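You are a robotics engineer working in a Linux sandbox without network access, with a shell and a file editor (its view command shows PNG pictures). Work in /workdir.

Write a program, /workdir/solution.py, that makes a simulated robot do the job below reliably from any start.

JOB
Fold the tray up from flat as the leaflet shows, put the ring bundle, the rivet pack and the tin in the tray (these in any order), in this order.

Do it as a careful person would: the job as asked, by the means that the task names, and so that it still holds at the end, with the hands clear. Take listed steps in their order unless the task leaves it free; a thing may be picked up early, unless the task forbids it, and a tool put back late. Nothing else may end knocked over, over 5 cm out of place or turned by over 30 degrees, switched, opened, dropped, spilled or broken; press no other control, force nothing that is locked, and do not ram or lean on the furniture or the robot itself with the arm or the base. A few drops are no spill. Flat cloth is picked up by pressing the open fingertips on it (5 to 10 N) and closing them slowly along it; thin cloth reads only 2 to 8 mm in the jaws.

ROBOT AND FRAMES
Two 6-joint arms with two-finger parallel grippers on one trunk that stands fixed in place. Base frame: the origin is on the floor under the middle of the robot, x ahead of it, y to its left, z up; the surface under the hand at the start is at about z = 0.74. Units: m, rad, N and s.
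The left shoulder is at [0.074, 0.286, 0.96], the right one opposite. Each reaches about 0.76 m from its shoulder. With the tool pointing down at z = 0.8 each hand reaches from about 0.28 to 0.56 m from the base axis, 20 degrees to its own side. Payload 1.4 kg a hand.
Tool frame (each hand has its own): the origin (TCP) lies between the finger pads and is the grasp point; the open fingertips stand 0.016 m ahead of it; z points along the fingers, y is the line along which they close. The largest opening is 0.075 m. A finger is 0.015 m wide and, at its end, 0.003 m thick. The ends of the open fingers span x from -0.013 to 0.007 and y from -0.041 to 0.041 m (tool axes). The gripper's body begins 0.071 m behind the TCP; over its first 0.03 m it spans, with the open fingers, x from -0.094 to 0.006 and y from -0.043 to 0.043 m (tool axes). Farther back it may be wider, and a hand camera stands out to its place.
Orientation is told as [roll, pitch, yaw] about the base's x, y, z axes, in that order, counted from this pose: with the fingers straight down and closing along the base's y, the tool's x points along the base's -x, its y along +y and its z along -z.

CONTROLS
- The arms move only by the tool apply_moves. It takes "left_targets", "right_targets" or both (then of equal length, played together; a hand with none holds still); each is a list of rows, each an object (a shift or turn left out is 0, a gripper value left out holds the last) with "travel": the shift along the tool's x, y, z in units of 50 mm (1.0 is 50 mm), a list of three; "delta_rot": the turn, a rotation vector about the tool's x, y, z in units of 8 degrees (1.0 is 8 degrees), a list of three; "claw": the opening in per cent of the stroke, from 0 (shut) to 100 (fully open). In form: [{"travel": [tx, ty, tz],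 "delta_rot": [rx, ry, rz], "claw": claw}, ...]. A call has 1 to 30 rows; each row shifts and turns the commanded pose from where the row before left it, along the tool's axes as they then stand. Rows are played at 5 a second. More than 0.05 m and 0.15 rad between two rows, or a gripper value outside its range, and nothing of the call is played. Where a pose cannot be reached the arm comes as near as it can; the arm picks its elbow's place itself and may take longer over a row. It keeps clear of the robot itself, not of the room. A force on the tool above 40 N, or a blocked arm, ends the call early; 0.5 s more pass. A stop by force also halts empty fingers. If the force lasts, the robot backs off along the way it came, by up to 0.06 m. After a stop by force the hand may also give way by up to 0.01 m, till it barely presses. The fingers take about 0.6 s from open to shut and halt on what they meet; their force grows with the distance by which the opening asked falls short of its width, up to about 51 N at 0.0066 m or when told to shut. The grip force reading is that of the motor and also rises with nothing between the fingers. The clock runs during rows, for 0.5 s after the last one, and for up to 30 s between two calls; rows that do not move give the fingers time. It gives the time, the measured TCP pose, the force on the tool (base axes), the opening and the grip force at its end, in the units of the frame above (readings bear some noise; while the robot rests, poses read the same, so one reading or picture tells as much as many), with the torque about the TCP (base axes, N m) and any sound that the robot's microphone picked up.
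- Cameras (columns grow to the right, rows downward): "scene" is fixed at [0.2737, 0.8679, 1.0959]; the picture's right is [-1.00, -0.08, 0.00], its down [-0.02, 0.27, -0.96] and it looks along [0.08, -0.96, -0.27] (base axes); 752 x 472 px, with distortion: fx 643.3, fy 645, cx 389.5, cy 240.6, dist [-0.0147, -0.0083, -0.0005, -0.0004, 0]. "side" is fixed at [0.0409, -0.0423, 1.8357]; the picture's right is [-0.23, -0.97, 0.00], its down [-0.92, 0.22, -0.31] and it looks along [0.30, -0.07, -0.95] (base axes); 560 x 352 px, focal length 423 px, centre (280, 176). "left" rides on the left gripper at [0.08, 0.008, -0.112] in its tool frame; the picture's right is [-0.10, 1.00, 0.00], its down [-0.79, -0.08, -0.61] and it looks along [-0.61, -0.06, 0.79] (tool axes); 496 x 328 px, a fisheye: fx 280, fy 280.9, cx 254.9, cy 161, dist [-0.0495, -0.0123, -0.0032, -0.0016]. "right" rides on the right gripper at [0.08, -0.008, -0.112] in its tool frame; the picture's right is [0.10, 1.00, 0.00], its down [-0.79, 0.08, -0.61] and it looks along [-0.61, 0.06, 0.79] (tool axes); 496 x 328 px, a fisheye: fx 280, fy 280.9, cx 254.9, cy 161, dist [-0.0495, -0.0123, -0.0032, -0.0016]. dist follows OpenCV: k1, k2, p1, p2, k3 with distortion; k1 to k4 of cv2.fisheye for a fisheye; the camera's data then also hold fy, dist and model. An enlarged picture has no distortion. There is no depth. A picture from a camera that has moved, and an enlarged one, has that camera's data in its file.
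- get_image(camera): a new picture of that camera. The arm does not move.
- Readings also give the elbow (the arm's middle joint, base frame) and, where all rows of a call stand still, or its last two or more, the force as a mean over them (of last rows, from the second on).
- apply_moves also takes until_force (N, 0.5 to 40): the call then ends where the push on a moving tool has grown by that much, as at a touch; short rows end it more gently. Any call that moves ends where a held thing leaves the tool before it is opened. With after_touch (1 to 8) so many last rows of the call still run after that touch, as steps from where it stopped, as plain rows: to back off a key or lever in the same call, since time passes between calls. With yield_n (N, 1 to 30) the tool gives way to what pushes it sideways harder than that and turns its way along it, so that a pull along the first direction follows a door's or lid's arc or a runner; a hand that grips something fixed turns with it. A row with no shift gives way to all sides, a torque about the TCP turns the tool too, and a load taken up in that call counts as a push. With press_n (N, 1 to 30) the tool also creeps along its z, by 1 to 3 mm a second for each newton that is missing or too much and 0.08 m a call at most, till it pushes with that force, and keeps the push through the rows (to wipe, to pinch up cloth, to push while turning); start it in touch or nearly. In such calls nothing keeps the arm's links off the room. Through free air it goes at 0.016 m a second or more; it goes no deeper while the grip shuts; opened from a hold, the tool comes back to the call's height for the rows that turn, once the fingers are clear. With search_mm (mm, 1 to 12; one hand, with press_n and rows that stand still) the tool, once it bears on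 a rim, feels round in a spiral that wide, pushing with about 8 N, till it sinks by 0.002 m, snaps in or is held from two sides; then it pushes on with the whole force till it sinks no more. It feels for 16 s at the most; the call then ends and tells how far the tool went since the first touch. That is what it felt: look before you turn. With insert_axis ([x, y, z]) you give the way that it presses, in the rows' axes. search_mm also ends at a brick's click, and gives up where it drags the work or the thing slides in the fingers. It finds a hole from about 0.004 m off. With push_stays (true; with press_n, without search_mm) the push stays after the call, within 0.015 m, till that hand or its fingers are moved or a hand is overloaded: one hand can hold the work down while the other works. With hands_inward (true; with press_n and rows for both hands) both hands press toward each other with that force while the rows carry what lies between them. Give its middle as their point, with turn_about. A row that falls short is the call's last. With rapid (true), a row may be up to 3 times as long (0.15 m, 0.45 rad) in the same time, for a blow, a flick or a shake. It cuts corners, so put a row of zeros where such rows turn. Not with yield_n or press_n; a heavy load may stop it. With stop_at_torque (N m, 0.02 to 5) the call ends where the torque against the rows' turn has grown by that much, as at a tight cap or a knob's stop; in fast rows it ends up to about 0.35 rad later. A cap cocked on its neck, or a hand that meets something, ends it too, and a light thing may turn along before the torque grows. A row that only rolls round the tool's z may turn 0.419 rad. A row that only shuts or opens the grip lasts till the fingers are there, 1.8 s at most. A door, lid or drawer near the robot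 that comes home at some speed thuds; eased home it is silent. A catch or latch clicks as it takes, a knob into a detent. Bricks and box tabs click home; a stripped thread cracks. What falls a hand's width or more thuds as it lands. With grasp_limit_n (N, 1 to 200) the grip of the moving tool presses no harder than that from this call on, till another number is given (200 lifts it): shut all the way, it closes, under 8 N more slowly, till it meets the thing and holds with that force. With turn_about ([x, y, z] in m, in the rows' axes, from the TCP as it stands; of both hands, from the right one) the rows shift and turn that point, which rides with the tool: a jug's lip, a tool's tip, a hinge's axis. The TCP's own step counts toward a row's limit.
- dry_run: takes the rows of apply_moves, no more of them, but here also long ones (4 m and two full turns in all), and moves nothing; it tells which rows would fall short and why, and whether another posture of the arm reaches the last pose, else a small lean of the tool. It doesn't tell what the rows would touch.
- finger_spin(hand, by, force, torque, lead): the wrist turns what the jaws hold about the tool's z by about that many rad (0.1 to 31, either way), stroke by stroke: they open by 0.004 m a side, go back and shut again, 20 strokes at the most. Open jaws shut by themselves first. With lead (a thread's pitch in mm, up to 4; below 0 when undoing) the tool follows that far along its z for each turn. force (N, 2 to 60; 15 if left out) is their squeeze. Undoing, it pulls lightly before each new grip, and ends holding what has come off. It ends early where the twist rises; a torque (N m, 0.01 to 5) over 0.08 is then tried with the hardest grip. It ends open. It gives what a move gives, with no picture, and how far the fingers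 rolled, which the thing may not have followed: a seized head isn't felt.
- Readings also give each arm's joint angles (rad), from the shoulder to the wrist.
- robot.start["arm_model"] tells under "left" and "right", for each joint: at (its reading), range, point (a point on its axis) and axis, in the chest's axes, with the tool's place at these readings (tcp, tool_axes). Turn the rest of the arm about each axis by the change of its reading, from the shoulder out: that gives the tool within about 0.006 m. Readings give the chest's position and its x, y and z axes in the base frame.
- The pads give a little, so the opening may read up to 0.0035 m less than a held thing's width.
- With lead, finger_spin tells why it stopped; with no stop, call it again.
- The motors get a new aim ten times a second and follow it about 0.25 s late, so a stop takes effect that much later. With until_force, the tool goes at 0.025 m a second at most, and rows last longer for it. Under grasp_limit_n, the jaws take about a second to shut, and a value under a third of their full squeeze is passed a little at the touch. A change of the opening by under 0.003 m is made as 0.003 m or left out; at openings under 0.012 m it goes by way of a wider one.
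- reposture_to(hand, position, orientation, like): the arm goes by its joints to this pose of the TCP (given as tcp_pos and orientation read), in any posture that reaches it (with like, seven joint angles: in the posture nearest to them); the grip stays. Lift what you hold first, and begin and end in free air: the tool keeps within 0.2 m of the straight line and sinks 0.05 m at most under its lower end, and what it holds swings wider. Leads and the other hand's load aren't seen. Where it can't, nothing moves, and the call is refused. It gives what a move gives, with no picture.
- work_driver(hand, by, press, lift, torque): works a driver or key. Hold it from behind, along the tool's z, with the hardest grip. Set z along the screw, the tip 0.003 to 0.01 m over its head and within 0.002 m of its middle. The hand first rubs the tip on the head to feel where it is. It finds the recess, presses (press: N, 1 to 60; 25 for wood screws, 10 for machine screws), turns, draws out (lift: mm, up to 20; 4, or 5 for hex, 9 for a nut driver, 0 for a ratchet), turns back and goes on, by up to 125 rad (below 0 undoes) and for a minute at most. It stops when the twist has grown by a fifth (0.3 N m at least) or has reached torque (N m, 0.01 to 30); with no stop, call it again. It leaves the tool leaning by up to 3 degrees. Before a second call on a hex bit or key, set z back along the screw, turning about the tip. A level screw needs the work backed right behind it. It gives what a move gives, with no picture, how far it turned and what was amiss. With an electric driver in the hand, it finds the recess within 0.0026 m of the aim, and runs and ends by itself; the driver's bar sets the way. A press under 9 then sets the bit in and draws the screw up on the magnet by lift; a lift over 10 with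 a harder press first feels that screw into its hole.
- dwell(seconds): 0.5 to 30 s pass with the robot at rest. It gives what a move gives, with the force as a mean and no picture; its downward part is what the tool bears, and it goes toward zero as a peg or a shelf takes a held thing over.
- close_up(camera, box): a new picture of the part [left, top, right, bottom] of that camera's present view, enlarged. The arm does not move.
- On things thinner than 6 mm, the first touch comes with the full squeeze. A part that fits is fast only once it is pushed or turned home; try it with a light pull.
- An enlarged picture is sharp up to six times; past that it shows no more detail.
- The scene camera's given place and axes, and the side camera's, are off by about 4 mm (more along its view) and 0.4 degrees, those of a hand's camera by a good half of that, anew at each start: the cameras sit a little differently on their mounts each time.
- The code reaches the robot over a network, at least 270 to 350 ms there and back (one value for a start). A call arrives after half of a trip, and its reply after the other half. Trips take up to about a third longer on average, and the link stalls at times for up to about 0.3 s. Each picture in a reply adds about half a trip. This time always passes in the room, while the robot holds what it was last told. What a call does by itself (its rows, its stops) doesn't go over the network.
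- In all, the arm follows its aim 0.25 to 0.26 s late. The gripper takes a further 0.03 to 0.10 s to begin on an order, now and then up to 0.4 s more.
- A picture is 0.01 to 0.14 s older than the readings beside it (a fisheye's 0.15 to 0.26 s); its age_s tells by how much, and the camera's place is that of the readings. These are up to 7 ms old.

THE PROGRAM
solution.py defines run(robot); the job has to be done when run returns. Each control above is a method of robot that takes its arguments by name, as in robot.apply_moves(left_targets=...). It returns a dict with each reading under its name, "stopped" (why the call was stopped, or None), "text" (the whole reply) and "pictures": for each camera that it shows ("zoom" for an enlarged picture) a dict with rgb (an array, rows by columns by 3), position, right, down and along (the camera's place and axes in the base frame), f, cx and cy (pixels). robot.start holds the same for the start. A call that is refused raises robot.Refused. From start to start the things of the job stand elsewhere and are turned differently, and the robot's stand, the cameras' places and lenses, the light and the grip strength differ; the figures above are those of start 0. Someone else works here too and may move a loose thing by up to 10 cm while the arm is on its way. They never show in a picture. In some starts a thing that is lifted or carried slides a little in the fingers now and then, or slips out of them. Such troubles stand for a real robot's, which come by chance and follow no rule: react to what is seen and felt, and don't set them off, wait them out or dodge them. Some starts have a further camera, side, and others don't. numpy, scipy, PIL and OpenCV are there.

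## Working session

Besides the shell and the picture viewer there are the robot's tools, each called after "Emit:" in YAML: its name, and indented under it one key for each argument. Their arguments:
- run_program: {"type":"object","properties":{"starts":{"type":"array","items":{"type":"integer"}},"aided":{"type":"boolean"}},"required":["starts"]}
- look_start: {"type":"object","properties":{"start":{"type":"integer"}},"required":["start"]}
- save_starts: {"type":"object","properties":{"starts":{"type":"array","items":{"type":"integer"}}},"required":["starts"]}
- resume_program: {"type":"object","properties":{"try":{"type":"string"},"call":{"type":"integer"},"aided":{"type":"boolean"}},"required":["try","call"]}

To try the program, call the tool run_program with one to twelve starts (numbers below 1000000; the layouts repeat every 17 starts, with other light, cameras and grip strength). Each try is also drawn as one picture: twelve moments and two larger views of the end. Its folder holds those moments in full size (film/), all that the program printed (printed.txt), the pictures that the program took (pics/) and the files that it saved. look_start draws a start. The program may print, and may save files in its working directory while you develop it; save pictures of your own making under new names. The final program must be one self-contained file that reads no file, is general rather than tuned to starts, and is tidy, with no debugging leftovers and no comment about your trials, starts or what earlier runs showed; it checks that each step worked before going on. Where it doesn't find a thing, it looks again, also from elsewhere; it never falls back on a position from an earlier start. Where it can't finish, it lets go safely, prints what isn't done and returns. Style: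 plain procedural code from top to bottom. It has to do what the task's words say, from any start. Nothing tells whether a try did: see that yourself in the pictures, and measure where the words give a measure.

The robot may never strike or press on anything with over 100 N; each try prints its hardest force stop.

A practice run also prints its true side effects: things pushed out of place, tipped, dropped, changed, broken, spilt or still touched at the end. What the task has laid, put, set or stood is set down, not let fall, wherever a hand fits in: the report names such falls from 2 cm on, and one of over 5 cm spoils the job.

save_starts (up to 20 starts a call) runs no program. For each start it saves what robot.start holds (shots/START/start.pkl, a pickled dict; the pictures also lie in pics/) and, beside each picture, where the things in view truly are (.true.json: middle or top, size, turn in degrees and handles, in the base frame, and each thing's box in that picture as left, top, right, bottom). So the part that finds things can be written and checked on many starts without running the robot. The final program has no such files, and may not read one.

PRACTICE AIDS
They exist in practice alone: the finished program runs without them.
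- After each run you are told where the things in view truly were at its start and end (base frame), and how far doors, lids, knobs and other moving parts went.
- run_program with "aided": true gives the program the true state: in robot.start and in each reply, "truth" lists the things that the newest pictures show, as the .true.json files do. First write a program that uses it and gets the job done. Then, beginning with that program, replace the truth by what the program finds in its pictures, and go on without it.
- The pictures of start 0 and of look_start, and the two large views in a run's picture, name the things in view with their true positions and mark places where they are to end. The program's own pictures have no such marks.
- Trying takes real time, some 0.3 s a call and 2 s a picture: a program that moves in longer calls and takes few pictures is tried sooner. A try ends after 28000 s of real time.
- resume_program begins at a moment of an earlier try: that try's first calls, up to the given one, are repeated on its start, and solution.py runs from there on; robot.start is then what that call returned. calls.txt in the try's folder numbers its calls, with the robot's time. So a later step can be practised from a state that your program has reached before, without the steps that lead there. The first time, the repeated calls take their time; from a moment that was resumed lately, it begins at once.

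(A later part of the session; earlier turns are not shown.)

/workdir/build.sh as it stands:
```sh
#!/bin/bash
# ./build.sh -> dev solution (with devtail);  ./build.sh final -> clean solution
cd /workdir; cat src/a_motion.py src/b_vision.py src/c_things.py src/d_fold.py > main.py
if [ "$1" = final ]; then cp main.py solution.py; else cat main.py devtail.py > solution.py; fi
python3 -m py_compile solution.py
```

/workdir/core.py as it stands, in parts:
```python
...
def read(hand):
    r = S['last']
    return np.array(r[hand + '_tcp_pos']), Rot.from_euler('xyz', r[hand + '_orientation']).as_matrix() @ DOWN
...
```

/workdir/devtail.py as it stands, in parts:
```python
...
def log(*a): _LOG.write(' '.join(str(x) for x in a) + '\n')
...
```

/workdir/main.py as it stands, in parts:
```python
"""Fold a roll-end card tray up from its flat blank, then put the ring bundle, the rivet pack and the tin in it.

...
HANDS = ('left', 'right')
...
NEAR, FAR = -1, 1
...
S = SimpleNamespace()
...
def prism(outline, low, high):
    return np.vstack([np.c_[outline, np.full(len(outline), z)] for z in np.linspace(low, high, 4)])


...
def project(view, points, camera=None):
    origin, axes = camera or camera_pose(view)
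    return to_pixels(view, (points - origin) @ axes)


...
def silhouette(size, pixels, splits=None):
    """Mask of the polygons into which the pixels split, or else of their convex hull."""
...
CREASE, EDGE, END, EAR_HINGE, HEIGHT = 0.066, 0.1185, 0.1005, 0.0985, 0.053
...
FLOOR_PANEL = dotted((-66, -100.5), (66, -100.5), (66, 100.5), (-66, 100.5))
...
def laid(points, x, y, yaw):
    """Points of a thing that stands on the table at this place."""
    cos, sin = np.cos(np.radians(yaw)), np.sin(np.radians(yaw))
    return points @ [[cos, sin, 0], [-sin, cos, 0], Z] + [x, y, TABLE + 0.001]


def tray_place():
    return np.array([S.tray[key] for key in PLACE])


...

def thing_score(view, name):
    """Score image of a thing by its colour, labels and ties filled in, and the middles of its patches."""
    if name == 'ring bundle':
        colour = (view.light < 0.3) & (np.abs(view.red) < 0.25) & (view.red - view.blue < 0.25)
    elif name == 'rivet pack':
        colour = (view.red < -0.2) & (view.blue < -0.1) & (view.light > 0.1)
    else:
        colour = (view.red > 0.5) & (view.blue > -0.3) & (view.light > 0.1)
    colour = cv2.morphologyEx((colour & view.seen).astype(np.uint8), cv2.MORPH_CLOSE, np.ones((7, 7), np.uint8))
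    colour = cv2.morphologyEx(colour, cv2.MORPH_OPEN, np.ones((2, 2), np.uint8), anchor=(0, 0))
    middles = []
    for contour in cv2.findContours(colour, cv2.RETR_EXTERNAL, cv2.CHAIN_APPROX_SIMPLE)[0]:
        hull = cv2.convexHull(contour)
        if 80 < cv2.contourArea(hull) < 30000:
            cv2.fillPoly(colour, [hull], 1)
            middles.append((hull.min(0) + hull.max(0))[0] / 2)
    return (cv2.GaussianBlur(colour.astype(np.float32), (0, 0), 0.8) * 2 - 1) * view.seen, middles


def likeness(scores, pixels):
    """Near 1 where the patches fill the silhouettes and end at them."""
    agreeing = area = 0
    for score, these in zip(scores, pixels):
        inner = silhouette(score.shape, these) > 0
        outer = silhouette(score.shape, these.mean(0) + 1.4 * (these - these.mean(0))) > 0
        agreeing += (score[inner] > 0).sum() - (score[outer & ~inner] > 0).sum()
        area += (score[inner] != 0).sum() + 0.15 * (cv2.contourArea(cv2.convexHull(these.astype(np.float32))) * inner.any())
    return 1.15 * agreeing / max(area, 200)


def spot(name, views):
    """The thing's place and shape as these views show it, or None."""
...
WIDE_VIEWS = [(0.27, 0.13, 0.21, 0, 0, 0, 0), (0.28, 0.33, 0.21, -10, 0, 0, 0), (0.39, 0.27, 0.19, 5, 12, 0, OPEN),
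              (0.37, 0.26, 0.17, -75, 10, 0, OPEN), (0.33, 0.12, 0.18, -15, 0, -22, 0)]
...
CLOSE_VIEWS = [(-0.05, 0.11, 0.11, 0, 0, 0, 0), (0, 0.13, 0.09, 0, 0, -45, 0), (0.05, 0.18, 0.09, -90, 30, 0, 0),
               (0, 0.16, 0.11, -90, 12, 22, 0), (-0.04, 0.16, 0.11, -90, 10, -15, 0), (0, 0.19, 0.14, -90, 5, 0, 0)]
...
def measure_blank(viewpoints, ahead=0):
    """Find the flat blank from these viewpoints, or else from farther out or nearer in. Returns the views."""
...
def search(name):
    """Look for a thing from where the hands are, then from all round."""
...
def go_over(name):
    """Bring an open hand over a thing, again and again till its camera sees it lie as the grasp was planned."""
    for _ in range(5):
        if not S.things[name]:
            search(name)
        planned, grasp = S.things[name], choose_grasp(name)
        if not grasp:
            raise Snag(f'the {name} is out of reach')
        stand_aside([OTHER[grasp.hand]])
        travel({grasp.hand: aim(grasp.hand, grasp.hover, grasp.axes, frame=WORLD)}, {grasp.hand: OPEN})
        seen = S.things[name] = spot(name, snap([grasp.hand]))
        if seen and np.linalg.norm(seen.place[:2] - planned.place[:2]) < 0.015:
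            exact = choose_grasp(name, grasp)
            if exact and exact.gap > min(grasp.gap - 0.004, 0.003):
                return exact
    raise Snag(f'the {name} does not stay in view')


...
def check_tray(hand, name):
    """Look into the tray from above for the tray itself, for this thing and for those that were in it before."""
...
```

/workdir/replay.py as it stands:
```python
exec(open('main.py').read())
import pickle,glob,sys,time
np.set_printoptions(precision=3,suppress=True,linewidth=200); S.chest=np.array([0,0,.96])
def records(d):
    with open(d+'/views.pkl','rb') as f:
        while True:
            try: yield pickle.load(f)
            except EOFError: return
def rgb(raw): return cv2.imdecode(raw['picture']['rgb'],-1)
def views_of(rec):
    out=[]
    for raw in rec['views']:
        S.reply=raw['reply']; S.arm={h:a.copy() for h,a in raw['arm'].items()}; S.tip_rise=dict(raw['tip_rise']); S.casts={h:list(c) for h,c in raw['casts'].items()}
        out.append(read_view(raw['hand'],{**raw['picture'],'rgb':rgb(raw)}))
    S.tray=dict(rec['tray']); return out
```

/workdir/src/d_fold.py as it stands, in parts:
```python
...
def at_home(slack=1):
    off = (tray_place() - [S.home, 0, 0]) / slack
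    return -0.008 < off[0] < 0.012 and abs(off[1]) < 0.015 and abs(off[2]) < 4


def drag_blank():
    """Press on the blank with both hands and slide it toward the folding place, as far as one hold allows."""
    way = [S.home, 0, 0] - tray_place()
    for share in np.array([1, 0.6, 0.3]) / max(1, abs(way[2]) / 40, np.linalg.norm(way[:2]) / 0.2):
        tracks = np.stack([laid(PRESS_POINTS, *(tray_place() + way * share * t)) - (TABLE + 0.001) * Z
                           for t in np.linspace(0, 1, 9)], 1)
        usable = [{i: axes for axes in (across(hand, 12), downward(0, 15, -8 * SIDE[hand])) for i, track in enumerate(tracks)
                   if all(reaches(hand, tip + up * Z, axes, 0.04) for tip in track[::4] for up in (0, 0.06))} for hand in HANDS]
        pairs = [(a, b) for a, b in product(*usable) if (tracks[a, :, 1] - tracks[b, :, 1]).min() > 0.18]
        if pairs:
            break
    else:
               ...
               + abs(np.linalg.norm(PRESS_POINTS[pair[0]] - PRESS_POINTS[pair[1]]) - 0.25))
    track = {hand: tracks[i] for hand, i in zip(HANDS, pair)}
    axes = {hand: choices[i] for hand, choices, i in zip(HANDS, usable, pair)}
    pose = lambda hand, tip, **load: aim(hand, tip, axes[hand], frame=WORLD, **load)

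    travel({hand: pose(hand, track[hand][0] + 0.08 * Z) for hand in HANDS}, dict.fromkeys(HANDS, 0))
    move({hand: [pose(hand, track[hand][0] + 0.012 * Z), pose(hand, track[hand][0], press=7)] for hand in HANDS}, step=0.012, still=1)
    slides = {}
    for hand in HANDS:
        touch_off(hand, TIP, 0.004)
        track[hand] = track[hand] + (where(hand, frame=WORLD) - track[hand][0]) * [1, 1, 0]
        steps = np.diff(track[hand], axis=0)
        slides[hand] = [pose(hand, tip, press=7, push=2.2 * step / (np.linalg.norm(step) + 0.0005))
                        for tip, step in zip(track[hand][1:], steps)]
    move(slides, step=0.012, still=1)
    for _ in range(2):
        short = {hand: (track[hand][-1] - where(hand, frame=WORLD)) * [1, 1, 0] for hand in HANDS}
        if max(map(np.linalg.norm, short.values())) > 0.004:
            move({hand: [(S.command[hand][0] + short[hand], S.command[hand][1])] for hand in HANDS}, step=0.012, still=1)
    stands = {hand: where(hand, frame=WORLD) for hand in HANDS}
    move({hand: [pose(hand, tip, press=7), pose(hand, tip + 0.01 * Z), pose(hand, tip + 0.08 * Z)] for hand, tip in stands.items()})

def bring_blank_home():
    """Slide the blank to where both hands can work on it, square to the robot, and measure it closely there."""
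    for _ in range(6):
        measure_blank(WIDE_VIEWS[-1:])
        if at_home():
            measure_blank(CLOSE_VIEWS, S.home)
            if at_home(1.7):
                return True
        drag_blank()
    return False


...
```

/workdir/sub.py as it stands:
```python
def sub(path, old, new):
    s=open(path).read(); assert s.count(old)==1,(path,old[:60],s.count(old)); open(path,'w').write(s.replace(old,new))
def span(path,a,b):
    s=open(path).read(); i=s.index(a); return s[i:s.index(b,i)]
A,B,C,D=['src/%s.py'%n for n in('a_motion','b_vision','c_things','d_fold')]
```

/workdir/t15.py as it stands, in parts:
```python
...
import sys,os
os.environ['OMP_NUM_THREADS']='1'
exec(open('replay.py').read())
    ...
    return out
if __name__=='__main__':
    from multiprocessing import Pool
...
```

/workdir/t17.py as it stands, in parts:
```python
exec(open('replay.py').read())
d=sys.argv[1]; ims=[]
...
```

View /workdir/pics/m.png

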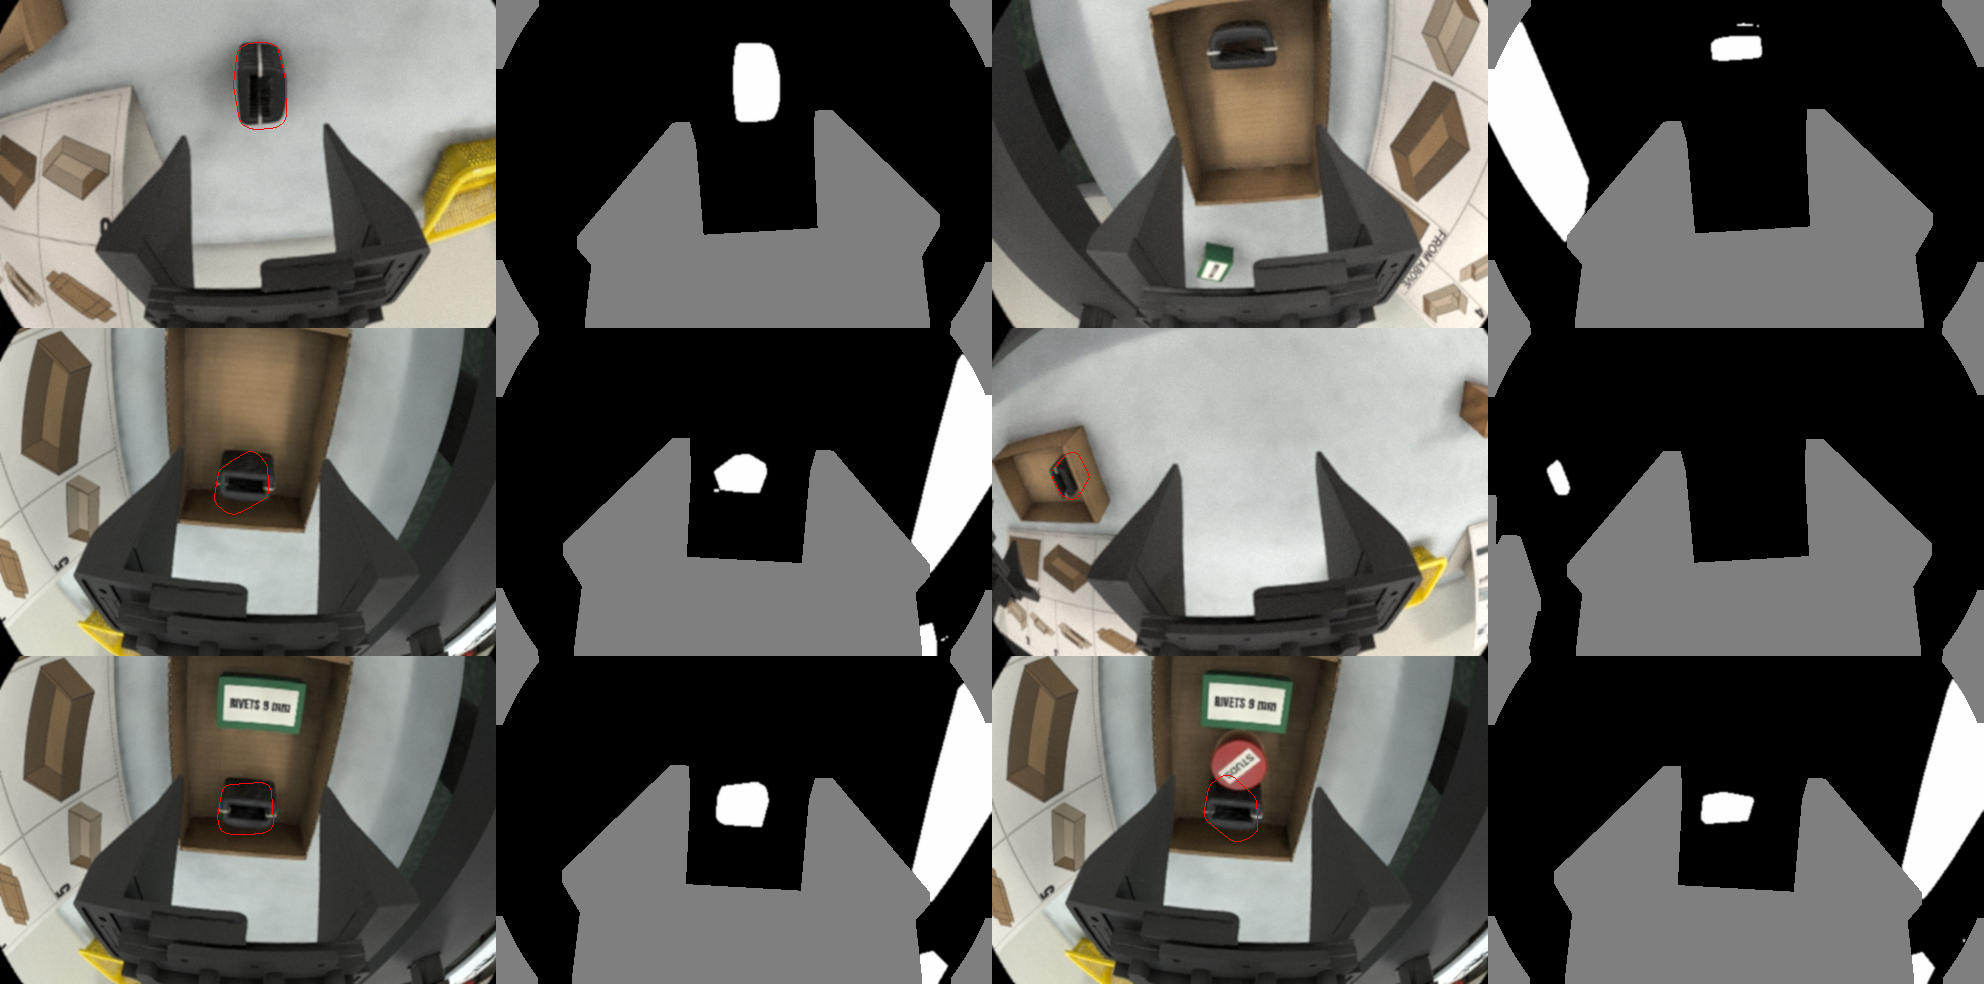

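```bash
cd /workdir; cat > t18.py <<'E'
import os
os.environ['OMP_NUM_THREADS']='1'
exec(open('replay.py').read()); cv2.setNumThreads(1)
src=open('main.py').read(); i=src.index('def thing_score'); fn=src[i:src.index('def likeness')]
def variant(lim,hue):
    s=fn.replace("colour = (view.light < 0.3) & (np.abs(view.red) < 0.25) & (view.red - view.blue < 0.25)",
      "within = silhouette(view.light.shape, project(view, laid(prism(FLOOR_PANEL, 0, HEIGHT), *tray_place()))) * (S.tray['wall', FAR] > 45)\n"
      "        colour = (view.light < 0.3 + %f * within) & (np.abs(view.red) < 0.25) & (view.red - view.blue < 0.25 + %f * within)"%(lim-0.3,hue-0.25))
    exec(s,globals())
V=[(0.3,0.25),(0.4,0.25),(0.5,0.25),(0.6,0.25),(0.5,0.32)]
def one(d):
    out=[]
    for rec in records(d):
        t=rec['kind']=='spot' and rec['name']=='ring bundle' and rec['truth'].get('ring bundle')
        if t and rec['tray']['wall',FAR]>45 and rec['tplace'] is not None and abs(t['centre'][1]-rec['tplace'][1])<.1:
            views=views_of(rec); want=np.array(t['centre'][:2])-rec['tplace'][:2]+tray_place()[:2]; row=[]
            for v in V:
                variant(*v); s=spot('ring bundle',views)
                row.append((0,99,99) if not s else (s.merit,1000*np.linalg.norm(s.place[:2]-want),abs((s.place[2]-t['yaw']+90)%180-90)))
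            out.append(row)
    return out
if __name__=='__main__':
    from multiprocessing import Pool
    with Pool(2) as p: res=np.array(sum(p.map(one,sorted(glob.glob('runs/055_*')+glob.glob('runs/06[12]_*')),1),[]))
    for k,v in enumerate(V): print(v,len(res),'merit',np.percentile(res[:,k,0],[0,2,10,50]),'pos',np.percentile(res[:,k,1],[50,90,98,100]),'yaw',np.percentile(res[:,k,2],[50,90,98,100]))
E
time python3 t18.py
```

```text
(0.3, 0.25) 104 merit [0.    0.563 0.611 0.784] pos [ 4.048 12.906 21.132 99.   ] yaw [ 8.03  34.335 41.897 99.   ]
(0.4, 0.25) 104 merit [0.567 0.584 0.637 0.795] pos [ 3.448 10.459 18.375 23.299] yaw [ 7.451 31.811 38.942 40.547]
(0.5, 0.25) 104 merit [0.572 0.581 0.633 0.798] pos [ 3.389 10.334 17.998 22.783] yaw [ 8.224 32.805 38.981 41.081]
(0.6, 0.25) 104 merit [0.572 0.581 0.632 0.798] pos [ 3.323 10.334 17.998 22.783] yaw [ 8.554 30.608 38.981 41.081]
(0.5, 0.32) 104 merit [0.635 0.662 0.704 0.844] pos [ 2.608  8.26  11.797 12.408] yaw [ 6.255 28.697 31.09  36.467]
real	0m22.568s
user	0m40.423s
sys	0m3.064s
```

```bash
cd /workdir; sed -i 's/^V=.*/V=[(0.45,0.32),(0.45,0.35),(0.45,0.38),(0.45,0.42),(0.45,0.46)]/' t18.py; python3 t18.py
```

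```text
(0.45, 0.32) 104 merit [0.635 0.662 0.703 0.844] pos [ 2.66   8.26  11.797 12.408] yaw [ 5.122 28.263 30.55  36.467]
(0.45, 0.35) 104 merit [0.641 0.694 0.728 0.861] pos [ 2.602  6.79  10.01  11.241] yaw [ 5.742 23.472 29.747 37.703]
(0.45, 0.38) 104 merit [0.664 0.697 0.756 0.872] pos [2.313 5.058 6.777 8.346] yaw [ 4.333 21.241 29.028 36.666]
(0.45, 0.42) 104 merit [0.    0.704 0.769 0.88 ] pos [ 2.084  4.447  7.059 99.   ] yaw [ 3.9   21.285 29.209 99.   ]
(0.45, 0.46) 104 merit [0.    0.58  0.72  0.877] pos [ 2.119  6.645 11.553 99.   ] yaw [ 2.793 20.133 37.222 99.   ]
```

```bash
cd /workdir; python3 - <<'E'
from sub import *
sub(B,'''        colour = (view.light < 0.3) & (np.abs(view.red) < 0.25) & (view.red - view.blue < 0.25)
''','''        # In the tray it stands out from the brown even where it is paler and warmer than would do on the table.
        within = silhouette(view.seen.shape, project(view, laid(prism(FLOOR_PANEL, 0, HEIGHT), *tray_place()))) * (S.stage == 'folded')
        colour = (view.light < 0.3 + 0.15 * within) & (np.abs(view.red) < 0.25) & (view.red - view.blue < 0.25 + 0.1 * within)
''')
sub(C,'''    if not S.things[name]:
        check_tray('right', name)
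        search(name)
''','''    for hand in HANDS:
        if not S.things[name]:
            check_tray(hand, name)
    if not S.things[name]:
        search(name)
''')
sub(D,'''def drag_blank():
    """Press on the blank with both hands and slide it toward the folding place, as far as one hold allows."""
    way = [S.home, 0, 0] - tray_place()
''','''def drag_blank(beyond):
    """Press on the blank with both hands and slide it toward the folding place, as far as one hold allows.

    The soft arms leave a blank that clings to the table short of their aim, so the aim lies this much beyond.
    """
    way = [S.home, 0, 0] - tray_place()
    way += np.clip(way, -beyond, beyond)
''')
sub(D,'''    for _ in range(6):
        measure_blank(WIDE_VIEWS[-1:])
        if at_home():
            measure_blank(CLOSE_VIEWS, S.home)
            if at_home(1.7):
                return True
        drag_blank()
''','''    for attempt in range(6):
        measure_blank(WIDE_VIEWS[-1:])
        if at_home(1 + 0.1 * attempt):
            measure_blank(CLOSE_VIEWS, S.home)
            if at_home(1.7):
                return True
        drag_blank(attempt * np.array([0.001, 0.001, 1]))
''')
E
./build.sh; for d in runs/055_* runs/06[12]_*; do echo -n "$(basename $d): "; sed -n '/== bring_blank/,/== raise_wall/p' $d/log.txt | grep 'CAL 2' | awk '{printf "(%s %s %s) ", $3,$4,$5}'; tail -1 $d/log.txt | awk '{print $NF}'; done | cut -c1-200
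```

```text
055_start0: (315 -34 1.5) (387 -2 1.5) 0.385
055_start11: (361 17 12.2) (388 -1 1.3) 0.385
055_start12: (379 101 -70.1) (381 52 -36.3) (378 3 -4.4) (387 1 -0.3) 0.385
055_start13: (459 8 -0.6) (403 0 -0.2) 0.396
055_start15: (315 -122 29.1) (383 0 4.7) (383 1 4.2) (382 0 4.1) (382 1 4.0) 0.385
055_start2: (421 22 -31.2) (385 7 -5.0) (385 2 -1.6) 0.385
055_start3: (392 -70 -21.3) (386 -3 -5.2) (384 -1 -3.1) 0.385
055_start4: (296 -42 48.2) (365 -9 13.8) (385 -2 2.9) 0.385
055_start5: (319 3 -27.1) (375 -5 -6.7) (386 2 -0.3) 0.381
055_start7: (423 60 -23.0) (385 9 -2.5) 0.385
055_start8: (469 -8 20.3) (422 -6 4.8) (416 -2 2.2) 0.416
055_start9: (382 38 -27.1) (383 2 -6.5) (386 1 -1.9) 0.385
061_start201: (442 51 -10.7) (385 5 -1.5) 0.386
061_start203: (432 189 -1.4) (387 9 -1.9) 0.385
061_start205: (396 81 26.4) (384 4 4.5) (385 -0 1.5) 0.385
061_start210: (476 189 -34.8) (381 22 -7.8) (385 3 -2.1) 0.385
061_start214: (424 120 24.9) (389 0 2.6) 0.385
061_start228: (422 61 -22.7) (386 10 -5.1) (387 2 -2.3) 0.385
061_start235: (443 57 -10.2) (391 5 -2.2) 0.386
061_start239: (396 81 26.4) (387 7 6.1) (383 0 1.8) 0.385
061_start241: (393 -71 -21.3) (385 -5 -5.3) (383 -1 -2.4) 0.385
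061_start244: (476 192 -34.7) (385 23 -7.6) (385 3 -1.9) 0.385
061_start248: (424 120 25.0) (391 4 4.0) 0.385
061_start254: (431 190 -1.3) (387 10 -1.9) 0.385
062_start210: (476 187 -35.0) (383 19 -7.9) (384 2 -1.5) 0.385
062_start244: (477 190 -34.8) (386 23 -7.6) (386 2 -2.1) 0.385
062_start261: (474 191 -34.6) (385 20 -8.1) (386 4 -2.4) 0.385
062_start306: (317 -33 1.8) (387 -4 1.3) 0.385
062_start308: (419 23 -31.1) (384 10 -4.8) (386 0 -1.7) 0.385
062_start310: (298 -43 48.4) (361 -5 15.3) (382 -0 4.7) (382 -0 4.1) (382 0 4.2) (382 0 4.1) (381 1 3.9) 0.385
062_start311: (321 4 -27.0) (374 -2 -6.9) (379 1 -3.5) 0.381
062_start314: (469 -8 20.5) (423 -5 5.7) (414 0 2.6) 0.416
062_start315: (382 34 -27.5) (381 2 -6.3) (387 -1 -1.6) 0.385
062_start317: (360 17 12.2) (388 1 2.2) 0.385
062_start318: (378 100 -70.1) (383 53 -35.9) (377 4 -5.7) (383 2 -2.8) 0.385
062_start319: (459 3 -1.2) (401 2 0.4) 0.396
```

```bash
cd /workdir; cat fake.py | head -80; python3 - <<'E'
import re,glob
for d in sorted(glob.glob('runs/055_*')+glob.glob('runs/06[12]_*')):
    last=None
    for l in open(d+'/log.txt'):
        m=re.search(r'@(-?\d+) (-?\d+) (-?[\d.]+)',l)
        if m:
            p=[float(x) for x in m.groups()]
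            if last and 'drag' not in l and (abs(p[0]-last[0])>12 or abs(p[1]-last[1])>12 or abs(p[2]-last[2])>5): print(d[5:],last,l[:60].strip(),p)
            last=p
E
```

```text
import sys,pickle,json,time,inspect,collections
exec(open('main.py').read())
from scipy.spatial.distance import cdist
np.set_printoptions(precision=3,suppress=True,linewidth=200)
EDGES={0:.19,4:.14,5:.14,15:.14,8:.29,6:.24,13:.24,14:.24,7:.24,16:.24}
def handpts(w):
    g=gripper_parts(w); cam=np.array([(0.08+a,b,-0.112+c) for a in(-.03,.025) for b in(-.025,.025) for c in(-.025,.025)])
    body=np.array(list(product(np.linspace(-.094,.006,5),np.linspace(-.045,.045,4),(-.071,-.1))))
    tube=np.array([(-.044+.035*np.cos(a),.035*np.sin(a),z) for a in np.linspace(0,6.28,9)[:-1] for z in(-.13,-.16,-.2)])
    return np.vstack([g[0][::2],g[1][::2],body,cam,tube])
class Fake:
    class Refused(Exception): pass
    def __init__(s,k,seed=0):
        st=pickle.load(open(f'shots/{k}/start.pkl','rb')); s.pic=st['pictures']; s.start={a:b for a,b in st.items() if a!='pictures'}
        T={t['name']:t for c in ('scene','left','right') for t in json.load(open(f'shots/{k}/pics/000_{c}.true.json'))['things']}
        s.tray=dict(FLAT,x=T['tray']['centre'][0],y=T['tray']['centre'][1],yaw=T['tray']['yaw']%180-90)
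        s.things={n:SimpleNamespace(place=np.r_[T[n]['centre'][:2],T[n]['yaw']],shape=SHAPES[n][0],z=0) for n in SHAPES}
        S.chest=np.array([0,0,.96]); S.reply=st; s.cmd={h:reading(h) for h in HANDS}; s.w=dict.fromkeys(HANDS,OPEN)
        s.mount={h:((s.pic[h]['position']-s.cmd[h][0])@s.cmd[h][1],s.cmd[h][1].T@np.column_stack([s.pic[h][a] for a in('right','down','along')])) for h in HANDS}
        rg=np.random.default_rng(k+seed); s.arm={h:rg.normal(size=17)*ARM_SPREAD*.8 for h in HANDS}; s.edge=EDGES.get(k,.19)
        s.t=0; s.held={}; s.stat=collections.defaultdict(lambda:[9,9,9,9]); s.limit=200; s.heard=None; s.pics=0; s.bad=set(); s.drag=None; s.slips=[float(x) for x in __import__('os').environ.get('SLIP','').split()]
    def bent(s,h):
        q=joints_for(h,s.cmd[h]); tz=lambda q:(lambda p,R:(p+R@TIP)[2])(*pose_for(h,q+joint_errors(q,s.arm[h])))
        up=TABLE+.002-tz(q)
        if up>0:
            for _ in range(2):
                J=np.array([tz(q+1e-5*e)-tz(q) for e in np.eye(6)])/1e-5; d=J/JOINT_STIFFNESS; q=q+d*(TABLE+.002-tz(q))/(J@d)
        return q,max(up,0)
    def true(s,h):
        q,up=s.bent(h); return *pose_for(h,q+joint_errors(q,s.arm[h])),up
    def reply(s):
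        r={'stopped':None,'text':'','clock':s.t}
        for h in HANDS:
            p,R=pose_for(h,s.bent(h)[0]); r[h+'_tcp_pos']=p; r[h+'_orientation']=Rotation.from_matrix(R@DOWN).as_euler('xyz'); r[h+'_grip_width']=s.w[h]
        if s.heard: r['heard']=s.heard; s.heard=None
        return r
    def dwell(s,seconds): s.t+=seconds; return s.reply()
    def apply_moves(s,grasp_limit_n=None,**tg):
        st=[f for f in inspect.stack(0) if f.function not in('apply_moves','play','move','go','travel','settle','wrap')][0]; tag=f'{st.function}:{st.lineno}'
        s.limit=grasp_limit_n or s.limit; n=len(next(iter(tg.values()))); assert 1<=n<=30,n; s.t+=n*.2+.9
        for i in range(n):
            for k,rows in tg.items():
                h=k[:-8]; r=rows[i]; p,R=s.cmd[h]; assert len(rows)==n
                assert np.linalg.norm(r['travel'])<=1 and np.linalg.norm(r['delta_rot'])*np.radians(8)<=.15,(tag,r)
                s.cmd[h]=p+R@np.array(r['travel'])*.05,R@Rotation.from_rotvec(np.radians(r['delta_rot'])*8).as_matrix()
                q=joints_for(h,s.cmd[h]); s.stat[tag][0]=min(s.stat[tag][0],(q-JOINT_LOW).min(),(JOINT_HIGH-q).min())
                if __import__('os').environ.get('J') and min((q-JOINT_LOW).min(),(JOINT_HIGH-q).min())<0: print(tag,h,i,n,q,s.cmd[h][0])
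                s.stat[tag][3]=min(s.stat[tag][3],body_gap(h,s.cmd[h])); p,R,up=s.true(h); tip=p+R@TIP
                if 'claw' in r:
                    s.w[h]=r['claw']*.00075
                    if r['claw']==0 and s.limit==9 and tip[2]<.76: s.w[h]=.065
                    if r['claw']>0: 
                        if h in s.held: s.held.pop(h)[0].z=0
                    elif s.limit==GRIP_FORCE:
                        for t in s.things.values():
                            if np.linalg.norm(t.place[:2]-tip[:2])<.012 and tip[2]<.77: s.w[h]=t.shape[1]; s.held[h]=(t,t.place[2]-np.degrees(np.arctan2(R[1,1],R[0,1])),tip[2])
                if h in s.held:
                    t,d,z=s.held[h]; t.place=np.r_[tip[:2],d+np.degrees(np.arctan2(R[1,1],R[0,1]))]; t.z=tip[2]-z
                    if s.slips and S.stage=='folded' and t.z>.03 and np.linalg.norm(t.place[:2]-[s.tray['x'],s.tray['y']])<s.slips[0]:
                        s.slips.pop(0); t.z=0; t.place[2]+=25; s.held.pop(h); s.w[h]=.01; print('   slip',t.place); return {**s.reply(),'stopped':'stopped in row %d: the held thing left the tool'%(i+1)}
            P={h:s.true(h) for h in HANDS}; pts={h:P[h][0]+handpts(s.w[h])@P[h][1].T for h in HANDS}
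            s.stat[tag][1]=min(s.stat[tag][1],cdist(*pts.values()).min())
            for nme,t in s.things.items():
                if np.min([np.linalg.norm((P[h][0])[:2]-t.place[:2]) for h in HANDS])>.02: s.stat[tag][2]=min(s.stat[tag][2],room(np.vstack(list(pts.values())),[t]))
            tips=np.array([(P[h][0]+P[h][1]@TIP)[:2] for h in HANDS])
            if st.function=='drag_blank' and min(P[h][2] for h in HANDS)>.003:
                if s.drag is not None:
                    a=lambda v:np.degrees(np.arctan2(*(v[0]-v[1])[::-1])); d=a(tips)-a(s.drag)
                    s.tray['x'],s.tray['y']=tips.mean(0)+turn(Z,d)[:2,:2]@([s.tray['x'],s.tray['y']]-s.drag.mean(0)); s.tray['yaw']+=d
                s.drag=tips
            else: s.drag=None
        if st.function=='seat_tabs' and n>6 and S.clicks<2: s.heard='click, click'; s.tray.update({(p,h):90 for p in END_PANELS}); s.tray.update({w:90 for w in WALLS})
        return s.reply()
    def get_image(s,camera):
        h=camera; s.t+=.5; s.pics+=1; r=s.reply(); pic=dict(s.pic[h]); p=r[h+'_tcp_pos']; R=s.cmd[h][1]; A=R@s.mount[h][1]
        pic.update(position=p+R@s.mount[h][0],right=A[:,0],down=A[:,1],along=A[:,2])
        v=SimpleNamespace(hand=h,joints=joints_for(h,(p,R)),mount=s.mount[h],lens=np.r_[np.array(pic['dist'])[::-1],1],focal=np.array([pic['f'],pic['fy']]),middle=np.array([pic['cx'],pic['cy']]))
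        cam=camera_pose(v,s.arm[h]); im=np.full((328,496,3),(25,35,30),np.uint8); sz=im.shape[:2]
        for x0,y0 in product(np.arange(s.edge,.9,.1),np.arange(-.5,.9,.1)):
            q=np.array([(x0+a,y0+b,TABLE) for a in(0,.05,.102) for b in(0,.05,.102)])
061_start210 [388.0, -8.0, -6.0] 243 #114 raise_wall:1140  r[72 -72 14] F[-2 0 7] w5 e56 Wn= [420.0, 0.0, -13.0]
061_start210 [413.0, 2.0, -17.0] 262 #125 hold:1207        r[70 -65 12] F[-2 -1 0] w1 e5 Wn= [393.0, -12.0, -2.0]
061_start239 [384.0, 12.0, 3.0] 200 #91 raise_wall:1139  r[-57 -69 19] F[-2 0 2] w8 e43 Wn= [398.0, 21.0, 2.0]
061_start244 [392.0, -25.0, -2.0] 589 #253 lift_end:1274    r[-83 -117 29] F[1 0 -2] w1 e21 | [402.0, -11.0, -1.0]
061_start244 [403.0, -10.0, -1.0] 684 #292 lift_end:1276    r[-85 -133 12] F[-4 -4 3] w1 e26 [393.0, -23.0, -1.0]
061_start244 [403.0, -10.0, -1.0] 776 #329 lift_end:1276    r[-79 -136 11] F[-2 -2 2] w1 e25 [393.0, -23.0, -2.0]
```

```bash
cd /workdir; sed -n 80,140p fake.py; (timeout 500 python3 fake.py 0 4 6 12 2>&1 | tail -30 | cut -c1-200) & (SLIP="0.05 0.2" timeout 500 python3 fake.py 2 8 2>&1 | tail -30 | cut -c1-200 > o2.txt); wait; cat o2.txt
```

```text
            q=np.array([(x0+a,y0+b,TABLE) for a in(0,.05,.102) for b in(0,.05,.102)])
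            if ((q-cam[0])@cam[1])[:,2].min()>0.01: im[silhouette(sz,project(v,q,cam))>0]=(190,198,200)
        im[silhouette(sz,project(v,laid(np.vstack(tray_panels(s.tray)),*[s.tray[k] for k in PLACE]),cam),TRAY_SPLITS)>0]=(168,143,110)
        for (n,t),c in zip(s.things.items(),((25,25,25),(40,75,55),(150,55,52))):
            q=laid(body_points(t.shape),*t.place)+t.z*Z
            if ((q-cam[0])@cam[1])[:,2].min()>0.01: im[silhouette(sz,project(v,q,cam))>0]=c
        for part in gripper_parts(s.w[h]): im[silhouette(sz,to_pixels(v,(part-v.mount[0])@v.mount[1]))>0]=45
        pic['rgb']=im; r['pictures']={h:pic}; return r
_look=look
def look(views,moved=None):
    st=inspect.stack(0)[1].function
    if st in('raise_wall','set_wall','turn_ear','crease_top','hold','recentre'):
        F.tray.update(moved)
        if st=='hold': F.tray.update(x=S.tray['x'],y=S.tray['y'],yaw=S.tray['yaw'])
        views=snap([v.hand for v in views]); F.t-=.5*len(views); F.pics-=len(views)
    t=time.process_time(); _look(views,moved); E.append([abs(S.tray[k]-F.tray[k])*(1000 if k in 'xy' else 1) for k in PLACE]+[max([abs(S.tray[k]-F.tray[k]) for k in moved or PLACE]),time.process_time()-t])
import os
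if os.environ.get('V'):
    _cal=calibrate
    def calibrate(views):
        t=time.process_time(); ok=_cal(views); print('cal',len(views),np.round(tray_place(),3),'true',np.round([F.tray[k] for k in PLACE],3),'cpu %.1f'%(time.process_time()-t),flush=True); return ok
    def fold_tray(): raise Snag('enough')
for k in map(int,sys.argv[1:]):
    F=Fake(k); E=[]; t0=time.process_time(); run(F)
    print(k,'sim %.0f cpu %.0f pics %d home %.3f'%(F.t,time.process_time()-t0,F.pics,S.home),'look err',np.round(np.max(E,0),1) if E else '',[np.round((t.place[:2]-[F.tray['x'],F.tray['y']])*1000).tolist() for t in F.things.values()])
    for tag,v in F.stat.items():
        if v[0]<.03 or v[1]<.022 or v[2]<.004 or v[3]<.008: print('    ',tag,np.round(v,3))
The tray is folded and the three things are in it.
0 sim 632 cpu 31 pics 60 home 0.385 look err [0.5 2.1 0.2 5.3 0.2] [[-0.0, 57.0], [-0.0, -49.0], [0.0, 4.0]]
     tilt_up:1119 [ 0.37   0.058  0.25  -0.018]
     release:1123 [ 0.455  0.049  0.249 -0.007]
The tray is folded and the three things are in it.
4 sim 676 cpu 34 pics 66 home 0.385 look err [0.8 2.1 0.3 3.5 0.3] [[-1.0, 56.0], [1.0, -49.0], [0.0, 4.0]]
     tilt_up:1119 [0.507 0.046 0.099 0.005]
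     release:1123 [ 0.495  0.043  0.106 -0.018]
The tray is folded and the three things are in it.
6 sim 647 cpu 28 pics 62 home 0.385 look err [0.9 1.1 0.3 0.9 0.2] [[3.0, 54.0], [-3.0, -50.0], [1.0, 3.0]]
     tilt_up:1119 [ 0.422  0.052  0.125 -0.   ]
     release:1123 [ 0.408  0.046  0.122 -0.009]
The tray is folded and the three things are in it.
12 sim 669 cpu 31 pics 64 home 0.385 look err [1.3 1.5 0.3 0.8 0.2] [[-1.0, 55.0], [-0.0, -50.0], [-0.0, 3.0]]
     tilt_up:1119 [ 0.383  0.058  0.103 -0.008]
     release:1123 [ 0.439  0.047  0.106 -0.016]
   slip [   0.384   -0.049 -158.859]
Trouble as I put the rivet pack in the tray: stopped in row 20: the held thing left the tool
   slip [  0.502  -0.151 -81.299]
Trouble as I put the tin in the tray: stopped in row 7: the held thing left the tool
The tray is folded and the three things are in it.
2 sim 664 cpu 34 pics 64 home 0.385 look err [1.  1.8 0.4 4.1 0.3] [[4.0, 56.0], [-3.0, -49.0], [1.0, 6.0]]
     bite:1114 [0.595 0.042 0.105 0.005]
     set_down:1106 [0.575 0.04  0.103 0.005]
     tilt_up:1119 [ 0.402  0.04   0.098 -0.016]
     release:1123 [ 0.42   0.041  0.101 -0.004]
   slip [  0.443  -0.03  217.934]
Trouble as I put the tin in the tray: stopped in row 22: the held thing left the tool
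The tray is folded and the three things are in it.
8 sim 626 cpu 29 pics 59 home 0.416 look err [0.9 1.5 0.2 0.8 0.2] [[2.0, 54.0], [-1.0, -50.0], [27.0, -30.0]]
     release:1123 [-0.068  0.024  0.141  0.032]
     raise_wall:1147 [0.777 0.022 0.163 0.078]
     raise_wall:1148 [0.353 0.012 0.172 0.081]
```

```bash
cd /workdir; ./build.sh final; wc solution.py; python3 -m pyflakes solution.py 2>&1 | head; python3 - <<'E'
import re,ast
s=open('solution.py').read(); t=ast.parse(s)
names=[n.name for n in t.body if isinstance(n,(ast.FunctionDef,ast.ClassDef))]
for n in t.body:
    if isinstance(n,ast.Assign):
        names+=[x.id for x in ast.walk(n.targets[0]) if isinstance(x,ast.Name)]
print('unused',[n for n in names if len(re.findall(r'\b'+n+r'\b',s))<2])
print('long',[(i+1,len(l)) for i,l in enumerate(s.split('\n')) if len(l)>135])
print([l.strip() for l in s.split('\n') if re.search(r'open\(|truth|import|print\(',l)])
E
grep -n '#' solution.py | cut -c1-170
```

```text
 1405  8756 68243 solution.py
python3.13: No module named pyflakes
unused ['run']
long []
['import re', 'from itertools import product', 'from types import SimpleNamespace', 'import cv2', 'import numpy as np', 'from scipy.spatial.transform import Rotation', "print(f'Trouble as I {what}: {snag}')", "print(f'Stopped: {snag}.')", "print(f'The hands could not be drawn right back: {snag}')", 'print(f\'Not done: {"; ".join(undone)}.\' if undone else \'The tray is folded and the three things are in it.\')']
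30:# How far an arm may be off its readings: six joint offsets, five sags under gravity, its camera's shift and turn.
32:# The corners of a gripper and its camera in the tool frame.
44:# ---------------------------------------------------------------- arm geometry
181:# ---------------------------------------------------------------- moving
316:# ---------------------------------------------------------------- pictures
393:    # Overexposure clips the card's red first and its green next; both are made up from the blue that is left.
437:# ---------------------------------------------------------------- fitting outlines to pictures
438:# A score image is +1 where a pixel looks like the thing sought, -1 where it doesn't and 0 where that isn't known.
487:# ---------------------------------------------------------------- the tray's shape and place
639:# ---------------------------------------------------------------- the three things
641:# Length, width, height and corner radius of each thing, as it stands and as it would lie if it had tipped over.
666:        # In the tray it stands out from the brown even where it is paler and warmer than would do on the table.
723:# ---------------------------------------------------------------- looking round
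725:# Viewpoints of the left hand, mirrored for the right: fingertips' x, y and height, yaw, lean, side lean, opening.
728:# The same, with x counted from the folding place and the hands turned as they will be for the folding.
774:# ---------------------------------------------------------------- picking and placing
776:# Where each thing should go in the tray: y, and the yaw of its long side.
1012:# ---------------------------------------------------------------- bringing the blank to the folding place
1076:# ---------------------------------------------------------------- the long walls
1186:# ---------------------------------------------------------------- holding the tray by a long wall
1241:# ---------------------------------------------------------------- the ears and the ends
1342:# ---------------------------------------------------------------- the job
1392:        # The second round is for a thing that a later look into the tray has missed.
```

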